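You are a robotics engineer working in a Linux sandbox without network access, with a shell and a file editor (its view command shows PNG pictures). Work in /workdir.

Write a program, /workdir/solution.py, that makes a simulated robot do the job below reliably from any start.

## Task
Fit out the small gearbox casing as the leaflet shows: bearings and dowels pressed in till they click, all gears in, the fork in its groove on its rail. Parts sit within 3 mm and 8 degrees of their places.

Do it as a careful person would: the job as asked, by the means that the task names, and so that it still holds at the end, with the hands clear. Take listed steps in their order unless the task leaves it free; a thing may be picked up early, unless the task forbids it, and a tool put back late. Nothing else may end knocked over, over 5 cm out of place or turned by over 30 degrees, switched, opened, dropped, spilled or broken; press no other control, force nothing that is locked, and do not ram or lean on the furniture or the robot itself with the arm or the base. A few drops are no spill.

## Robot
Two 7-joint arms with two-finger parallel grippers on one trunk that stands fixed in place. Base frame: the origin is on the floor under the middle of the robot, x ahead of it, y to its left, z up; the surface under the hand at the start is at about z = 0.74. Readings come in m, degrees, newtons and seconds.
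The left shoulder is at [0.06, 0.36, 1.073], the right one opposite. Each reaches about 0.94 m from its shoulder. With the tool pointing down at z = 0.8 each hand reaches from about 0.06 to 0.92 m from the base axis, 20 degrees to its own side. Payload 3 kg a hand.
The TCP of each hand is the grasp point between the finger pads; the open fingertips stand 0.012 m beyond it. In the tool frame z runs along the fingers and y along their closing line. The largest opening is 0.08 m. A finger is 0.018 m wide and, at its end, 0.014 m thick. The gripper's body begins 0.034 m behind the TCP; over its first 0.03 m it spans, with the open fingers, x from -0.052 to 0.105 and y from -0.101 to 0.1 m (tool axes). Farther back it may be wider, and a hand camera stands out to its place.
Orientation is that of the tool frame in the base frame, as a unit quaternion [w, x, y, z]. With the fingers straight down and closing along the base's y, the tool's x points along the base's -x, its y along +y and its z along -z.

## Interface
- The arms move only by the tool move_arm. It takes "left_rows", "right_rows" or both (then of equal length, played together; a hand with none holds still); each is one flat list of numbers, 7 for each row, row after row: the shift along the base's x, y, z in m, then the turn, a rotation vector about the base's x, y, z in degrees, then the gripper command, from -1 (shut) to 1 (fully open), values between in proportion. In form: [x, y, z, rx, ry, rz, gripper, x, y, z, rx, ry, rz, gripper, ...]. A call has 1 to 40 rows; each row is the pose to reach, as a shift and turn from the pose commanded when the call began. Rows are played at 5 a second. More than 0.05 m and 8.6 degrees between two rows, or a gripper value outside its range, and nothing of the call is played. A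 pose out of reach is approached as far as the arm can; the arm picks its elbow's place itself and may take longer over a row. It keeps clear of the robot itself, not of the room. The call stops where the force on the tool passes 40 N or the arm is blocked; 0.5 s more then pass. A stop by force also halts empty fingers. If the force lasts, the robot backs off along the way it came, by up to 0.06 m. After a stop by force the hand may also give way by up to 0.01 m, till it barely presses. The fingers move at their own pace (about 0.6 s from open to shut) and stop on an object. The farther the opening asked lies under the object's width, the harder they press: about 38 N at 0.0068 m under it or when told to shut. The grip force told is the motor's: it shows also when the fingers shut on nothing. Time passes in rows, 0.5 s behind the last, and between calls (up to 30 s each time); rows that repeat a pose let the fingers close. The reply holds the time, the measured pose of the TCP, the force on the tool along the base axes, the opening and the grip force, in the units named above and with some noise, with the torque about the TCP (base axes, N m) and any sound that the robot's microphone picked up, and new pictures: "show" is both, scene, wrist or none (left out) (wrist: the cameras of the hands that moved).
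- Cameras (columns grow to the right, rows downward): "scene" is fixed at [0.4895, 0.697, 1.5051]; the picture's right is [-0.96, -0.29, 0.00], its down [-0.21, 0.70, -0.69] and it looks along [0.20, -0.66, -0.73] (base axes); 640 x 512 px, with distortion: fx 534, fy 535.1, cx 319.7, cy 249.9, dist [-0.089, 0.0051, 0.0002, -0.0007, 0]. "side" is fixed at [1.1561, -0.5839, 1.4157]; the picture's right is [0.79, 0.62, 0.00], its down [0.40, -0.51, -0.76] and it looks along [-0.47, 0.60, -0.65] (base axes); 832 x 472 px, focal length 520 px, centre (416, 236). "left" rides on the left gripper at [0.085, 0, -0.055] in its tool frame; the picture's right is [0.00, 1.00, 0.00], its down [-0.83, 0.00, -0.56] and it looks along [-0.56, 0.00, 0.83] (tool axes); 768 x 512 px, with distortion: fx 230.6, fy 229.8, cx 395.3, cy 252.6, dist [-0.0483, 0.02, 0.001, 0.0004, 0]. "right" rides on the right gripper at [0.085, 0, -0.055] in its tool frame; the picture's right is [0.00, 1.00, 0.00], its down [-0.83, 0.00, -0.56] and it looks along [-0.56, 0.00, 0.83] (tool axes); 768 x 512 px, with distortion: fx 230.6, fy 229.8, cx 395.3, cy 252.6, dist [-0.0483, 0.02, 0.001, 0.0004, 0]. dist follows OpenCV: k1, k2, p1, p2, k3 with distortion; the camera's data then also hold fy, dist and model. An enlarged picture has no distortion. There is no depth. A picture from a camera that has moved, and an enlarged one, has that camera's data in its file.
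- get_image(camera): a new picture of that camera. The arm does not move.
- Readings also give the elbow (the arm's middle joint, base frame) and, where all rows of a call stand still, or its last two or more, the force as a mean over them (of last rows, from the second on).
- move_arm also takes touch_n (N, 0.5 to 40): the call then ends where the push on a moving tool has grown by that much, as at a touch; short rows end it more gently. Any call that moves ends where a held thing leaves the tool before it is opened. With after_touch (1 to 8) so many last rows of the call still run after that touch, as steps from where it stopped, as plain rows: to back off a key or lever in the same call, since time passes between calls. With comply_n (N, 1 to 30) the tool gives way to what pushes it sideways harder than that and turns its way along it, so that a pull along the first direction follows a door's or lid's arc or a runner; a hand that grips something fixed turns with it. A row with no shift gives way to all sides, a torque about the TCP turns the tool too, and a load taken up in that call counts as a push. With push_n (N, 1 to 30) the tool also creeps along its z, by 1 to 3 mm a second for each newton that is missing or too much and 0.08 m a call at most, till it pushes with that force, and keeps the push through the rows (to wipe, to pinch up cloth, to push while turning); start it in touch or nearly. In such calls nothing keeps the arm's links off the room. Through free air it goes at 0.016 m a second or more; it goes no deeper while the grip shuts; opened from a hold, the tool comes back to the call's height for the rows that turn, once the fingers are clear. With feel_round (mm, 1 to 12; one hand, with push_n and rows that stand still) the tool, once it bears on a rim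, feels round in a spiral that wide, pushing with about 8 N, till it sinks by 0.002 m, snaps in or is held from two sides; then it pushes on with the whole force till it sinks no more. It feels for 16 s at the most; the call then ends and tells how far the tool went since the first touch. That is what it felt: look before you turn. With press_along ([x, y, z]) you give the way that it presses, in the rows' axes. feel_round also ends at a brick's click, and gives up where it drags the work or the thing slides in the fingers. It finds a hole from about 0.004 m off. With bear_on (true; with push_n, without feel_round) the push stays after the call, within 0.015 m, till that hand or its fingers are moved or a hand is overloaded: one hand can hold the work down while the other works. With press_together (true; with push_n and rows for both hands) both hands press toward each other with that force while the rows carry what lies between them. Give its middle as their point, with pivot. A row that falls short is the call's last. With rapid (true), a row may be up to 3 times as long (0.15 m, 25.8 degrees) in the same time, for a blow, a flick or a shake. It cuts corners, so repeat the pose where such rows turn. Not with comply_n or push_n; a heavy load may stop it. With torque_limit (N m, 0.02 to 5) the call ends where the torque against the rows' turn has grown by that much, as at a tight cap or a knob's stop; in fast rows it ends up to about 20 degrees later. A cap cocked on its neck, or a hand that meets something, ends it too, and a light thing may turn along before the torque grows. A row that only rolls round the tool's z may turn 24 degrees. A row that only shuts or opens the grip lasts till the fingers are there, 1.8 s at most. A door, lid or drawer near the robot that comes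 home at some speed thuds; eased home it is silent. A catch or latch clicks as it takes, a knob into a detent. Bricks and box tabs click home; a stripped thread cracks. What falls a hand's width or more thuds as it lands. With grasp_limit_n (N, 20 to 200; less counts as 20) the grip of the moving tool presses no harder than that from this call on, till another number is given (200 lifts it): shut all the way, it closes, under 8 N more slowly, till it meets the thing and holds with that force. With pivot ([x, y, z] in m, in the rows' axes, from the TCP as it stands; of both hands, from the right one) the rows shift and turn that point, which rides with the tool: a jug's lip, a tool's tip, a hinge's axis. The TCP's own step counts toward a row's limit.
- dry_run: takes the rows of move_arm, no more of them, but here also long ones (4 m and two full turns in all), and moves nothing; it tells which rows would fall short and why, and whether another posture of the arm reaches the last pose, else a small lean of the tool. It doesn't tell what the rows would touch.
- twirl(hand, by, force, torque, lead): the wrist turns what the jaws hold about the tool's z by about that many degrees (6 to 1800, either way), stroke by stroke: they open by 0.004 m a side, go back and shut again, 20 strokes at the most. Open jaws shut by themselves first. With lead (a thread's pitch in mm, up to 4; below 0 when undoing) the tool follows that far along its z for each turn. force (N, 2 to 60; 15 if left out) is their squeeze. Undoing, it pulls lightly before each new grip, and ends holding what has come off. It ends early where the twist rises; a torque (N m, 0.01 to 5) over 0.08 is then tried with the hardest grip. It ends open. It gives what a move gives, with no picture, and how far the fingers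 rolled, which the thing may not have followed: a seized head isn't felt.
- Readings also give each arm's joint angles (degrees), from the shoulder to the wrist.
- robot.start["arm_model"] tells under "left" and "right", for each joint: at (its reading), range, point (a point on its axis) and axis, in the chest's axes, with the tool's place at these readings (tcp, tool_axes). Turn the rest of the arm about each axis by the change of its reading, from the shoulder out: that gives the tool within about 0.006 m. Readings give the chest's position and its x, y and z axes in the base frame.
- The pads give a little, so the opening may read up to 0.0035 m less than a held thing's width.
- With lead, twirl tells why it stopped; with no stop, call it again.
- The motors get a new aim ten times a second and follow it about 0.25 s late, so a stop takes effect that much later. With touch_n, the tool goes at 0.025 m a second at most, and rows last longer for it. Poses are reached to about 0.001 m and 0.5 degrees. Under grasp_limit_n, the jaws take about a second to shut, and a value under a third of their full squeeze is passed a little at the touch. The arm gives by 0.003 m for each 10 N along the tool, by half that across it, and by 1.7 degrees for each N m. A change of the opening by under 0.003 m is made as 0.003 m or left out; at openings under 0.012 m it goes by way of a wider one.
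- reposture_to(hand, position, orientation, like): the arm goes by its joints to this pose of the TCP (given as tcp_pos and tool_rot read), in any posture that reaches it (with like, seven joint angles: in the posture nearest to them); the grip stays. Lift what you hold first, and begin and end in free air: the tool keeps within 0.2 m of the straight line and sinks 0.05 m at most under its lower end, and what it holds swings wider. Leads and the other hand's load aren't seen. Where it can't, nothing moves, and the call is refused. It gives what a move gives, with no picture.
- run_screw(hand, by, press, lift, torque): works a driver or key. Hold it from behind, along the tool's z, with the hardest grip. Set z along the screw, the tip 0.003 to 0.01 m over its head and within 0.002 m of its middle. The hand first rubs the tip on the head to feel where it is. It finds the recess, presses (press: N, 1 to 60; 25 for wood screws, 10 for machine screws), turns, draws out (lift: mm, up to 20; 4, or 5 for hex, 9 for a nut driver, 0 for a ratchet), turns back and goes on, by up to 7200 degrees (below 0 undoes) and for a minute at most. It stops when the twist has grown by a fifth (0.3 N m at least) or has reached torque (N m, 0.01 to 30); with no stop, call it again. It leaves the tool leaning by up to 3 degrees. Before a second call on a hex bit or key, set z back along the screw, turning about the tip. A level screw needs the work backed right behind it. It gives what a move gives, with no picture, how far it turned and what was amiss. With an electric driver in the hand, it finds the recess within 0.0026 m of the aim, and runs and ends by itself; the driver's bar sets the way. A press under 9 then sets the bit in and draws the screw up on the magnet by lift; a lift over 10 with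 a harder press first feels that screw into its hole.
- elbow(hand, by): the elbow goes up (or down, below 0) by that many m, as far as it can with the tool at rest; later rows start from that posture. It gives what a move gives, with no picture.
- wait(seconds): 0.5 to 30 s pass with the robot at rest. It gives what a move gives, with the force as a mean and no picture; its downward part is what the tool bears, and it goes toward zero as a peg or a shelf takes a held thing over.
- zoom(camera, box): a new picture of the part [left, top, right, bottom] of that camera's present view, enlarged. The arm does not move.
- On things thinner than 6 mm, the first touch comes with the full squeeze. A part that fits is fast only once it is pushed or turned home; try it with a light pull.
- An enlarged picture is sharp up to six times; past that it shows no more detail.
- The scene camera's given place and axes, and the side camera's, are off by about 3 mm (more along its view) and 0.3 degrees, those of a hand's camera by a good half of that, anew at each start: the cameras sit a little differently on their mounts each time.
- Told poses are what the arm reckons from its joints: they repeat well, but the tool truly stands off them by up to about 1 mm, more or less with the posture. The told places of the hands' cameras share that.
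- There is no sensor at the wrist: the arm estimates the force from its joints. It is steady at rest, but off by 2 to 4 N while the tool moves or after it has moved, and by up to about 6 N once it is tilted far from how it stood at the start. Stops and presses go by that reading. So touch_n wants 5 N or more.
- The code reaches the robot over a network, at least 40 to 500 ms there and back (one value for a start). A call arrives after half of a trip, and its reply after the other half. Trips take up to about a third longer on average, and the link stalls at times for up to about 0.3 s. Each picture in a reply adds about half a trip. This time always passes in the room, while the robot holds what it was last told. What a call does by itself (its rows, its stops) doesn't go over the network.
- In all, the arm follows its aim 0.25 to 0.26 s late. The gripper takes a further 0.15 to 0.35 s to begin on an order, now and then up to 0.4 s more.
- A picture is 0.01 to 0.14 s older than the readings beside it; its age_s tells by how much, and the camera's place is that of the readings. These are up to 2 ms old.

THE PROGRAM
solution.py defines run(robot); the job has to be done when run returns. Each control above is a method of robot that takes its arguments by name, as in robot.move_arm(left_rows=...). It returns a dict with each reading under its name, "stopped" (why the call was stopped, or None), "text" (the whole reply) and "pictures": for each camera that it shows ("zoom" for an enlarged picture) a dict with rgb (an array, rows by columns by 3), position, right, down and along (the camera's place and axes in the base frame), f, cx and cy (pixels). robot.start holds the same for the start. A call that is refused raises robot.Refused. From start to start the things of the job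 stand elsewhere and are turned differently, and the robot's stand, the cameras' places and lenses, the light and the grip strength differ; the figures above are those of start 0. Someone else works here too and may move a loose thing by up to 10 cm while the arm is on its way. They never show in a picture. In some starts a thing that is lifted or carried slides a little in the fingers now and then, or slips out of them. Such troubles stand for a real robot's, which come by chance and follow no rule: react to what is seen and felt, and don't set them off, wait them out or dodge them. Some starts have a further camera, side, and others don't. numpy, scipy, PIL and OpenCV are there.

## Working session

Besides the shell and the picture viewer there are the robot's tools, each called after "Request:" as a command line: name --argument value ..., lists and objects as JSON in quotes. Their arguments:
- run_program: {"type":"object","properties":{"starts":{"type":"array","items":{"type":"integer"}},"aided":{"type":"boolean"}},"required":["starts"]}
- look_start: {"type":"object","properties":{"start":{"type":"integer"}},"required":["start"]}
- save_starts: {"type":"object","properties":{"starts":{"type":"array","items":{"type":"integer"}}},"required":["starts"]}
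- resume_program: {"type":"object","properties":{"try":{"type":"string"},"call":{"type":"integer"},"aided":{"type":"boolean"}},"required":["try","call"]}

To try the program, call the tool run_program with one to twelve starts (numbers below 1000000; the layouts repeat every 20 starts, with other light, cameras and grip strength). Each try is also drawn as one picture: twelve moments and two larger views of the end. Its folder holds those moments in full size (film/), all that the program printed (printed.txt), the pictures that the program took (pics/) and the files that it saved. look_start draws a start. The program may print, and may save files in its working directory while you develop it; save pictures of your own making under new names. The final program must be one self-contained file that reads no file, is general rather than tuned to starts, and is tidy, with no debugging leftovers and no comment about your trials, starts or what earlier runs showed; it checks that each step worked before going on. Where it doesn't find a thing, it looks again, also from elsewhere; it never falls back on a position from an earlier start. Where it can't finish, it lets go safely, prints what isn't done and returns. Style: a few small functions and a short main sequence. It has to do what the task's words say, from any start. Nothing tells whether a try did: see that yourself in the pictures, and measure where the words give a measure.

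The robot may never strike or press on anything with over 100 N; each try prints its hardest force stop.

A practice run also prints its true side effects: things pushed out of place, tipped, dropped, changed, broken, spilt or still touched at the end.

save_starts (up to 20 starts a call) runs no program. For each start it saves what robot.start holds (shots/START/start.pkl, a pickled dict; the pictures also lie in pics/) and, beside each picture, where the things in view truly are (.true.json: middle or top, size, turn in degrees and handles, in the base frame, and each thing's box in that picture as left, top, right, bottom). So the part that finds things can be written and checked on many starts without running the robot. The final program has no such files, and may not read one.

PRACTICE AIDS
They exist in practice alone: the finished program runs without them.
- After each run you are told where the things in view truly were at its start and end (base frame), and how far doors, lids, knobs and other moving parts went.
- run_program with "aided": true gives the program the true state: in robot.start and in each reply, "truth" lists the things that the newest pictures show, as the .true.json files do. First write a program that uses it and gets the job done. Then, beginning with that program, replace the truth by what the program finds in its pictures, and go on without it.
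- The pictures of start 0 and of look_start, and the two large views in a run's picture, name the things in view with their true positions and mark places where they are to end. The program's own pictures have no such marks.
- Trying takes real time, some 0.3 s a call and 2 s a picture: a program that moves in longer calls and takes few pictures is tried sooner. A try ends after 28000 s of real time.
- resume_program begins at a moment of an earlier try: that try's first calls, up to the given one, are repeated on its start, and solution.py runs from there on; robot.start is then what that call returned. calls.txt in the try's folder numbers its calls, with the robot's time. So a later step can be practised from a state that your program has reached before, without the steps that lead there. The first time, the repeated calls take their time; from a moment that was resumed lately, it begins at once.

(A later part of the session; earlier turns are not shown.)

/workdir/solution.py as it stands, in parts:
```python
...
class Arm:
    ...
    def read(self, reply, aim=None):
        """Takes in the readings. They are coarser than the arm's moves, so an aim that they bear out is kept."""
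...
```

View /workdir/runs/049_start1019/film.png

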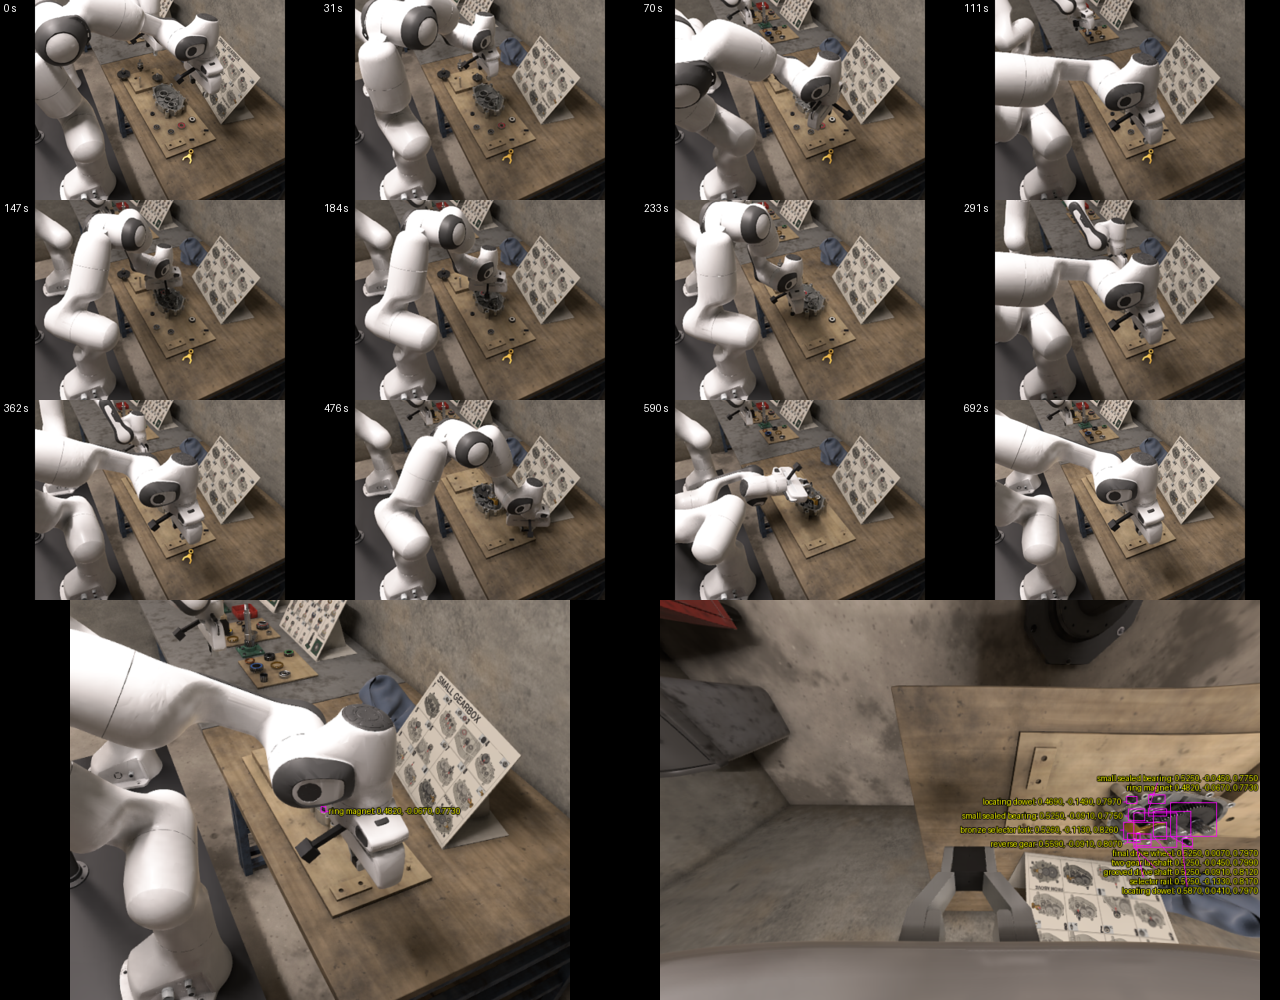

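View /workdir/runs/049_start1013/film.png

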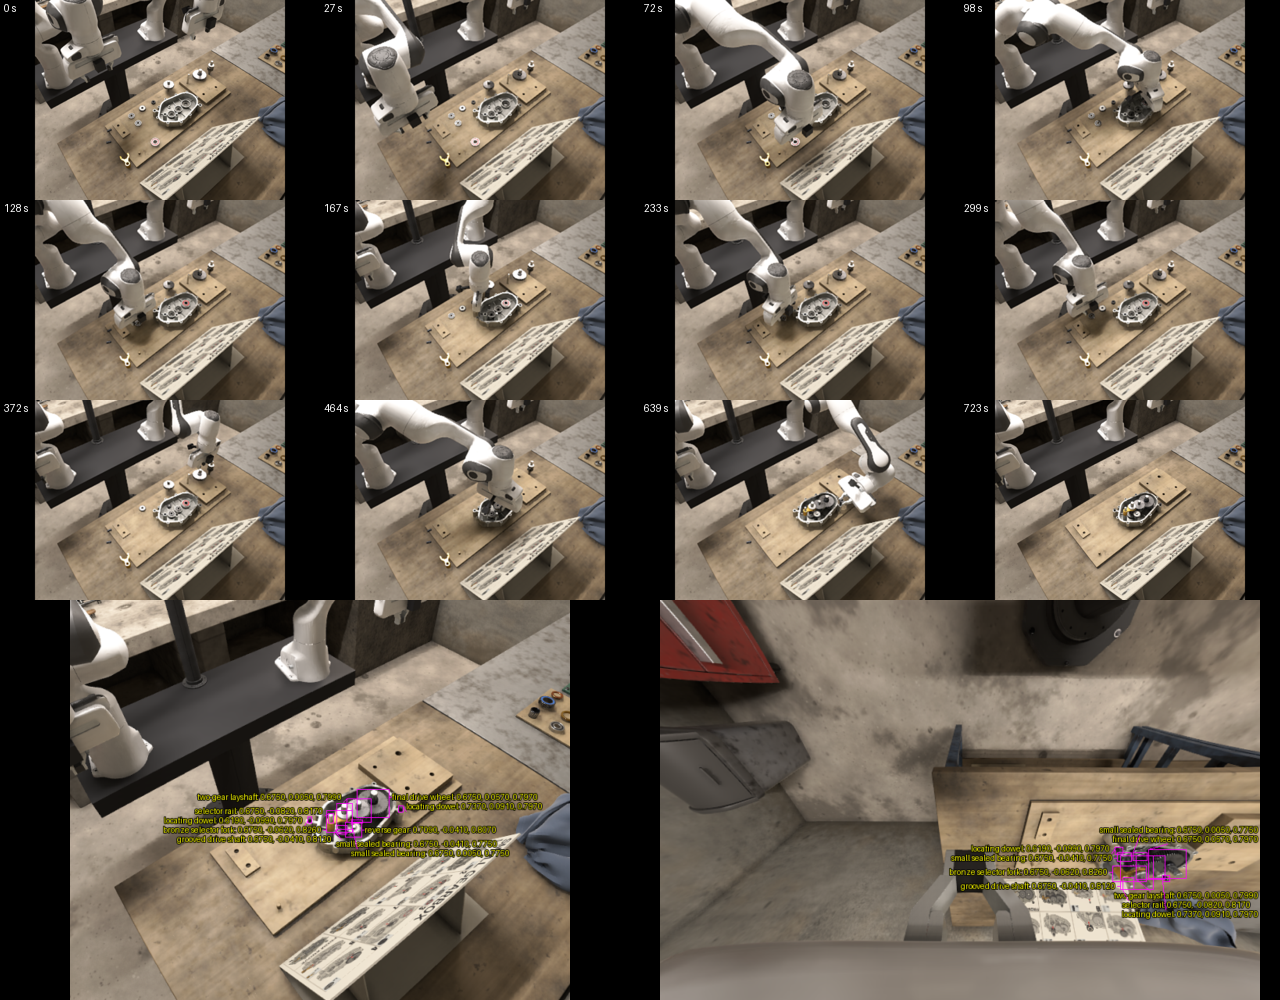

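Request:
run_program --starts '[1024,1025,1026,1027,1028,1029,1030,1031]' --aided false

```text
start 1024: the program ran to its end; ended at 630 s after 330 calls; force stops 0; side effects: none; picture: runs/050_start1024/film.png
truly, at the start (base frame, m): ring magnet middle [0.46, 0.073, 0.757], turned -150.0 degrees; final drive wheel middle [0.486, 0.339, 0.789], turned -133.0 degrees; two-gear layshaft middle [0.59, 0.195, 0.791], turned -90.0 degrees; reverse gear middle [0.625, -0.15, 0.758], turned -90.0 degrees; grooved drive shaft middle [0.585, 0.537, 0.757], turned 5.0 degrees; bronze selector fork middle [0.56, -0.353, 0.751], turned 16.0 degrees; selector rail middle [0.48, 0.185, 0.797], turned -90.0 degrees; red-sealed bearing middle [0.445, -0.005, 0.758], turned -101.0 degrees; small sealed bearing middle [0.441, -0.117, 0.757], turned 107.0 degrees; small sealed bearing middle [0.496, -0.134, 0.757], turned 14.0 degrees; locating dowel middle [0.498, -0.402, 0.745], turned -72.0 degrees; locating dowel middle [0.582, -0.271, 0.757], turned 12.0 degrees; casing parts board middle [0.54, 0.02, 0.756], turned -90.0 degrees; small gearbox casing middle [0.573, 0.021, 0.785], turned -90.0 degrees; gearbox leaflet middle [0.832, -0.094, 0.873], turned -96.0 degrees
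truly, at the end (base frame, m): ring magnet middle [0.532, 0.003, 0.773], turned -165.0 degrees; final drive wheel middle [0.575, 0.077, 0.797], turned -126.0 degrees; two-gear layshaft middle [0.575, 0.025, 0.799], turned -93.0 degrees; reverse gear middle [0.609, -0.021, 0.807], turned 15.0 degrees; grooved drive shaft middle [0.575, -0.02, 0.812], turned 147.0 degrees; bronze selector fork middle [0.575, -0.042, 0.826], turned -90.0 degrees; selector rail middle [0.575, -0.062, 0.817], turned -117.0 degrees; red-sealed bearing middle [0.575, 0.077, 0.774], turned -150.0 degrees; small sealed bearing middle [0.575, -0.021, 0.775], turned 151.0 degrees; small sealed bearing middle [0.575, 0.025, 0.775], turned 59.0 degrees; locating dowel middle [0.519, -0.079, 0.797], turned -174.0 degrees; locating dowel middle [0.637, 0.111, 0.797], turned 143.0 degrees
red bearing: the red bearing is no longer where it was seen
All parts are fitted.

start 1025: the program ran to its end; ended at 674 s after 371 calls; force stops 0; side effects: none; picture: runs/050_start1025/film.png
truly, at the start (base frame, m): ring magnet middle [0.515, -0.036, 0.757], turned -73.0 degrees; final drive wheel middle [0.535, 0.305, 0.789], turned -90.0 degrees; two-gear layshaft middle [0.7, 0.226, 0.79], turned 28.0 degrees; reverse gear middle [0.505, 0.032, 0.758], turned -23.0 degrees; grooved drive shaft middle [0.552, 0.399, 0.79], turned 93.0 degrees; bronze selector fork middle [0.605, -0.286, 0.754], turned -146.0 degrees; selector rail middle [0.53, 0.215, 0.797], turned -90.0 degrees; red-sealed bearing middle [0.493, 0.12, 0.758], turned 55.0 degrees; small sealed bearing middle [0.488, -0.141, 0.757], turned -113.0 degrees; small sealed bearing middle [0.588, -0.15, 0.757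], turned -13.0 degrees; locating dowel middle [0.547, -0.187, 0.757], turned 90.0 degrees; locating dowel middle [0.609, -0.227, 0.757], turned -14.0 degrees; casing parts board middle [0.59, 0.05, 0.756], turned -90.0 degrees; small gearbox casing middle [0.623, 0.051, 0.785], turned -90.0 degrees
truly, at the end (base frame, m): ring magnet middle [0.583, 0.033, 0.773], turned -73.0 degrees; final drive wheel middle [0.625, 0.108, 0.797], turned -90.0 degrees; two-gear layshaft middle [0.625, 0.055, 0.799], turned 16.0 degrees; reverse gear middle [0.659, 0.009, 0.807], turned -109.0 degrees; grooved drive shaft middle [0.625, 0.009, 0.812], turned 94.0 degrees; bronze selector fork middle [0.625, -0.012, 0.826], turned -90.0 degrees; selector rail middle [0.625, -0.032, 0.817], turned -135.0 degrees; red-sealed bearing middle [0.625, 0.107, 0.774], turned -50.0 degrees; small sealed bearing middle [0.625, 0.009, 0.775], turned -159.0 degrees; small sealed bearing middle [0.625, 0.055, 0.775], turned 47.0 degrees; locating dowel middle [0.569, -0.049, 0.797], turned 15.0 degrees; locating dowel middle [0.688, 0.141, 0.797], turned 141.0 degrees
reverse gear: the reverse gear is no longer where it was seen
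All parts are fitted.

start 1026: the program ran to its end; ended at 735 s after 384 calls; force stops 2, the hardest at 40 N; side effects: none; picture: runs/050_start1026/film.png
truly, at the start (base frame, m): ring magnet middle [0.495, -0.071, 0.757], turned -115.0 degrees; final drive wheel middle [0.501, 0.414, 0.772], turned 34.0 degrees; two-gear layshaft middle [0.481, 0.042, 0.789], turned -170.0 degrees; reverse gear middle [0.668, -0.107, 0.758], turned -147.0 degrees; grooved drive shaft middle [0.628, 0.404, 0.79], turned 91.0 degrees; bronze selector fork middle [0.582, -0.287, 0.751], turned 11.0 degrees; selector rail middle [0.53, 0.215, 0.797], turned -90.0 degrees; red-sealed bearing middle [0.61, -0.12, 0.758], turned -90.0 degrees; small sealed bearing middle [0.5, -0.14, 0.757], turned -90.0 degrees; small sealed bearing middle [0.555, -0.14, 0.757], turned -90.0 degrees; locating dowel middle [0.697, -0.337, 0.745], turned -13.0 degrees; locating dowel middle [0.649, -0.219, 0.757], turned -68.0 degrees; casing parts board middle [0.59, 0.05, 0.756], turned -90.0 degrees; small gearbox casing middle [0.623, 0.051, 0.785], turned -90.0 degrees
truly, at the end (base frame, m): ring magnet middle [0.582, 0.033, 0.773], turned -85.0 degrees; final drive wheel middle [0.625, 0.108, 0.797], turned 44.0 degrees; two-gear layshaft middle [0.625, 0.056, 0.799], turned -171.0 degrees; reverse gear middle [0.659, 0.009, 0.807], turned -28.0 degrees; grooved drive shaft middle [0.625, 0.009, 0.812], turned 91.0 degrees; bronze selector fork middle [0.625, -0.013, 0.826], turned -90.0 degrees; selector rail middle [0.625, -0.032, 0.817], turned -135.0 degrees; red-sealed bearing middle [0.625, 0.107, 0.774], turned -45.0 degrees; small sealed bearing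 middle [0.625, 0.055, 0.775], turned -151.0 degrees; small sealed bearing middle [0.625, 0.009, 0.775], turned -39.0 degrees; locating dowel middle [0.569, -0.049, 0.797], turned -157.0 degrees; locating dowel middle [0.687, 0.141, 0.797], turned 103.0 degrees
third bearing: the small bearing is no longer where it was seen
All parts are fitted.

start 1027: the program ran to its end; ended at 604 s after 360 calls; force stops 0; side effects: none; picture: runs/050_start1027/film.png
truly, at the start (base frame, m): ring magnet middle [0.56, -0.198, 0.757], turned 141.0 degrees; final drive wheel middle [0.585, 0.155, 0.789], turned -90.0 degrees; two-gear layshaft middle [0.69, 0.075, 0.791], turned -90.0 degrees; reverse gear middle [0.733, -0.287, 0.758], turned 78.0 degrees; grooved drive shaft middle [0.64, 0.233, 0.79], turned 141.0 degrees; bronze selector fork middle [0.682, -0.379, 0.763], turned 35.0 degrees; selector rail middle [0.58, 0.065, 0.797], turned -90.0 degrees; red-sealed bearing middle [0.549, -0.099, 0.758], turned 76.0 degrees; small sealed bearing middle [0.55, -0.29, 0.757], turned -90.0 degrees; small sealed bearing middle [0.661, -0.277, 0.757], turned -35.0 degrees; locating dowel middle [0.63, -0.346, 0.757], turned -177.0 degrees; locating dowel middle [0.638, -0.447, 0.745], turned -118.0 degrees; small gearbox casing middle [0.673, -0.099, 0.785], turned -90.0 degrees; casing parts board middle [0.64, -0.1, 0.756], turned -90.0 degrees
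truly, at the end (base frame, m): ring magnet middle [0.632, -0.117, 0.773], turned 141.0 degrees; final drive wheel middle [0.675, -0.043, 0.797], turned -90.0 degrees; two-gear layshaft middle [0.675, -0.095, 0.799], turned -90.0 degrees; reverse gear middle [0.709, -0.14, 0.807], turned 3.0 degrees; grooved drive shaft middle [0.675, -0.141, 0.812], turned 141.0 degrees; bronze selector fork middle [0.675, -0.163, 0.826], turned -90.0 degrees; selector rail middle [0.675, -0.182, 0.817], turned -135.0 degrees; red-sealed bearing middle [0.675, -0.043, 0.774], turned 150.0 degrees; small sealed bearing middle [0.675, -0.141, 0.775], turned -135.0 degrees; small sealed bearing middle [0.675, -0.095, 0.775], turned -50.0 degrees; locating dowel middle [0.619, -0.199, 0.797], turned 42.0 degrees; locating dowel middle [0.737, -0.009, 0.797], turned 22.0 degrees
All parts are fitted.

start 1028: the program ran to its end; ended at 693 s after 388 calls; force stops 0; side effects: none; picture: runs/050_start1028/film.png
truly, at the start (base frame, m): ring magnet middle [0.488, -0.177, 0.757], turned 125.0 degrees; final drive wheel middle [0.476, 0.266, 0.787], turned -91.0 degrees; two-gear layshaft middle [0.698, 0.179, 0.791], turned 179.0 degrees; reverse gear middle [0.675, -0.17, 0.758], turned -90.0 degrees; grooved drive shaft middle [0.65, 0.265, 0.804], turned -90.0 degrees; bronze selector fork middle [0.653, -0.347, 0.751], turned -3.0 degrees; selector rail middle [0.53, 0.165, 0.797], turned -90.0 degrees; red-sealed bearing middle [0.61, -0.17, 0.758], turned -90.0 degrees; small sealed bearing middle [0.495, 0.06, 0.757], turned -65.0 degrees; small sealed bearing middle [0.555, -0.19, 0.757], turned -90.0 degrees; locating dowel middle [0.558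, -0.229, 0.757], turned -36.0 degrees; locating dowel middle [0.596, -0.285, 0.757], turned 151.0 degrees; casing parts board middle [0.59, 0.0, 0.756], turned -90.0 degrees; small gearbox casing middle [0.623, 0.001, 0.785], turned -90.0 degrees; gearbox leaflet middle [0.911, -0.131, 0.873], turned -103.0 degrees
truly, at the end (base frame, m): ring magnet middle [0.583, -0.017, 0.773], turned 80.0 degrees; final drive wheel middle [0.625, 0.057, 0.797], turned -91.0 degrees; two-gear layshaft middle [0.625, 0.005, 0.799], turned -180.0 degrees; reverse gear middle [0.659, -0.04, 0.807], turned 45.0 degrees; grooved drive shaft middle [0.625, -0.041, 0.812], turned -91.0 degrees; bronze selector fork middle [0.625, -0.063, 0.826], turned -89.0 degrees; selector rail middle [0.625, -0.083, 0.817], turned -127.0 degrees; red-sealed bearing middle [0.625, 0.057, 0.774], turned -45.0 degrees; small sealed bearing middle [0.625, 0.005, 0.775], turned -146.0 degrees; small sealed bearing middle [0.625, -0.041, 0.775], turned -104.0 degrees; locating dowel middle [0.687, 0.091, 0.797], turned -44.0 degrees; locating dowel middle [0.569, -0.099, 0.797], turned 8.0 degrees
middle bearing: the part slipped out on the way
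third bearing: the part slipped out on the way
All parts are fitted.

start 1029: the program ran to its end; ended at 703 s after 369 calls; force stops 0; side effects: none; picture: runs/050_start1029/film.png
truly, at the start (base frame, m): ring magnet middle [0.415, 0.006, 0.757], turned 88.0 degrees; final drive wheel middle [0.377, 0.405, 0.788], turned -30.0 degrees; two-gear layshaft middle [0.385, 0.145, 0.789], turned 103.0 degrees; reverse gear middle [0.593, -0.108, 0.758], turned -96.0 degrees; grooved drive shaft middle [0.519, 0.448, 0.79], turned -155.0 degrees; bronze selector fork middle [0.548, -0.236, 0.754], turned -103.0 degrees; selector rail middle [0.43, 0.265, 0.797], turned -90.0 degrees; red-sealed bearing middle [0.51, -0.07, 0.758], turned -90.0 degrees; small sealed bearing middle [0.408, -0.098, 0.757], turned 77.0 degrees; small sealed bearing middle [0.455, -0.09, 0.757], turned -90.0 degrees; locating dowel middle [0.599, -0.17, 0.757], turned 162.0 degrees; locating dowel middle [0.456, -0.199, 0.757], turned 73.0 degrees; small gearbox casing middle [0.523, 0.101, 0.785], turned -90.0 degrees; casing parts board middle [0.49, 0.1, 0.756], turned -90.0 degrees; gearbox leaflet middle [0.804, 0.03, 0.873], turned -89.0 degrees
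truly, at the end (base frame, m): ring magnet middle [0.482, 0.084, 0.773], turned 88.0 degrees; final drive wheel middle [0.524, 0.157, 0.797], turned -28.0 degrees; two-gear layshaft middle [0.525, 0.105, 0.799], turned 103.0 degrees; reverse gear middle [0.559, 0.06, 0.807], turned 9.0 degrees; grooved drive shaft middle [0.525, 0.059, 0.812], turned -155.0 degrees; bronze selector fork middle [0.525, 0.037, 0.826], turned -90.0 degrees; selector rail middle [0.525, 0.017, 0.817], turned -165.0 degrees; red-sealed bearing middle [0.525, 0.157, 0.774], turned 135.0 degrees; small sealed bearing middle [0.525, 0.105, 0.775], turned 16.0 degrees; small sealed bearing middle [0.525, 0.059, 0.775], turned -135.0 degrees; locating dowel middle [0.586, 0.191, 0.797], turned -53.0 degrees; locating dowel middle [0.469, 0.001, 0.797], turned -128.0 degrees; casing parts board middle [0.49, 0.1, 0.756], turned -90.0 degrees
All parts are fitted.

start 1030: the program ran to its end; ended at 604 s after 361 calls; force stops 0; side effects: none; picture: runs/050_start1030/film.png
truly, at the start (base frame, m): ring magnet middle [0.446, -0.134, 0.757], turned 95.0 degrees; final drive wheel middle [0.502, 0.249, 0.772], turned -45.0 degrees; two-gear layshaft middle [0.59, 0.075, 0.791], turned -90.0 degrees; reverse gear middle [0.451, -0.202, 0.758], turned -36.0 degrees; grooved drive shaft middle [0.6, 0.165, 0.804], turned -90.0 degrees; bronze selector fork middle [0.601, -0.459, 0.751], turned 78.0 degrees; selector rail middle [0.48, 0.065, 0.797], turned -90.0 degrees; red-sealed bearing middle [0.573, -0.291, 0.758], turned -163.0 degrees; small sealed bearing middle [0.45, -0.29, 0.757], turned -90.0 degrees; small sealed bearing middle [0.501, -0.264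, 0.757], turned 101.0 degrees; locating dowel middle [0.455, -0.463, 0.745], turned -177.0 degrees; locating dowel middle [0.544, -0.396, 0.757], turned -10.0 degrees; casing parts board middle [0.54, -0.1, 0.756], turned -90.0 degrees; small gearbox casing middle [0.573, -0.099, 0.785], turned -90.0 degrees; blue work shorts middle [0.961, 0.275, 0.773], its own corners (two of the hem, then the upper outer ends) [[0.908, 0.284, 0.741], [0.913, 0.166, 0.741], [1.022, 0.152, 0.743], [1.049, 0.302, 0.743]], the middle of its top edge [0.977, 0.197, 0.741], 18% lying open; gearbox leaflet middle [0.875, -0.228, 0.873], turned -105.0 degrees
truly, at the end (base frame, m): ring magnet middle [0.532, -0.117, 0.773], turned 106.0 degrees; final drive wheel middle [0.575, -0.042, 0.797], turned -55.0 degrees; two-gear layshaft middle [0.575, -0.095, 0.799], turned -90.0 degrees; reverse gear middle [0.609, -0.14, 0.807], turned 69.0 degrees; grooved drive shaft middle [0.575, -0.141, 0.812], turned -89.0 degrees; bronze selector fork middle [0.575, -0.162, 0.826], turned -89.0 degrees; selector rail middle [0.575, -0.182, 0.817], turned -19.0 degrees; red-sealed bearing middle [0.575, -0.043, 0.774], turned -59.0 degrees; small sealed bearing middle [0.575, -0.095, 0.775], turned -30.0 degrees; small sealed bearing middle [0.575, -0.141, 0.775], turned 146.0 degrees; locating dowel middle [0.637, -0.009, 0.797], turned -158.0 degrees; locating dowel middle [0.519, -0.199, 0.797], turned 165.0 degrees
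ring magnet: the part slipped out on the way
selector rail: the part slipped out on the way
All parts are fitted.

start 1031: the program ran to its end; ended at 727 s after 376 calls; force stops 0; side effects: none; picture: runs/050_start1031/film.png
truly, at the start (base frame, m): ring magnet middle [0.542, 0.057, 0.757], turned 115.0 degrees; final drive wheel middle [0.519, 0.45, 0.773], turned -151.0 degrees; two-gear layshaft middle [0.69, 0.275, 0.791], turned -90.0 degrees; reverse gear middle [0.53, 0.172, 0.758], turned -26.0 degrees; grooved drive shaft middle [0.672, 0.446, 0.79], turned -12.0 degrees; bronze selector fork middle [0.68, -0.198, 0.763], turned -2.0 degrees; selector rail middle [0.58, 0.265, 0.797], turned -90.0 degrees; red-sealed bearing middle [0.665, -0.108, 0.758], turned 47.0 degrees; small sealed bearing middle [0.547, -0.071, 0.757], turned -150.0 degrees; small sealed bearing middle [0.734, -0.069, 0.757], turned 139.0 degrees; locating dowel middle [0.577, -0.133, 0.757], turned 37.0 degrees; locating dowel middle [0.723, -0.248, 0.745], turned -5.0 degrees; small gearbox casing middle [0.673, 0.101, 0.785], turned -90.0 degrees; casing parts board middle [0.64, 0.1, 0.756], turned -90.0 degrees
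truly, at the end (base frame, m): ring magnet middle [0.632, 0.083, 0.773], turned 114.0 degrees; final drive wheel middle [0.675, 0.158, 0.797], turned -166.0 degrees; two-gear layshaft middle [0.675, 0.105, 0.799], turned -90.0 degrees; reverse gear middle [0.71, 0.059, 0.807], turned -101.0 degrees; grooved drive shaft middle [0.675, 0.059, 0.812], turned -13.0 degrees; bronze selector fork middle [0.675, 0.037, 0.826], turned -90.0 degrees; selector rail middle [0.675, 0.017, 0.817], turned -45.0 degrees; red-sealed bearing middle [0.675, 0.157, 0.774], turned 122.0 degrees; small sealed bearing middle [0.675, 0.105, 0.775], turned 150.0 degrees; small sealed bearing middle [0.675, 0.059, 0.775], turned -176.0 degrees; locating dowel middle [0.619, 0.001, 0.797], turned -75.0 degrees; locating dowel middle [0.737, 0.191, 0.797], turned -155.0 degrees
All parts are fitted.
```

```bash
cd /workdir && cmp solution.py solution_final_v14.py && echo same && cat runs/049_*/printed.txt runs/050_*/printed.txt | sed 's/^[a-z ]*: //; s/^the .* is no longer/a part is no longer/' | sort | uniq -c; grep -l slipped runs/049_*/printed.txt runs/050_*/printed.txt | wc -l
```

```text
same
     20 All parts are fitted.
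      6 a part is no longer where it was seen
      1 the fingers met something on the way down
      1 the hand did not get where it was to go
      8 the part slipped out on the way
5
```

```bash
cd /workdir && cmp solution.py solution_final_v14.py && echo identical && python3 -c "import ast;ast.parse(open('solution.py').read());print('parses')" && wc -l solution.py && grep -nE "open\(|pickle|truth|imwrite|np\.save|np\.load" solution.py | head
```

```text
identical
parses
1969 solution.py
```

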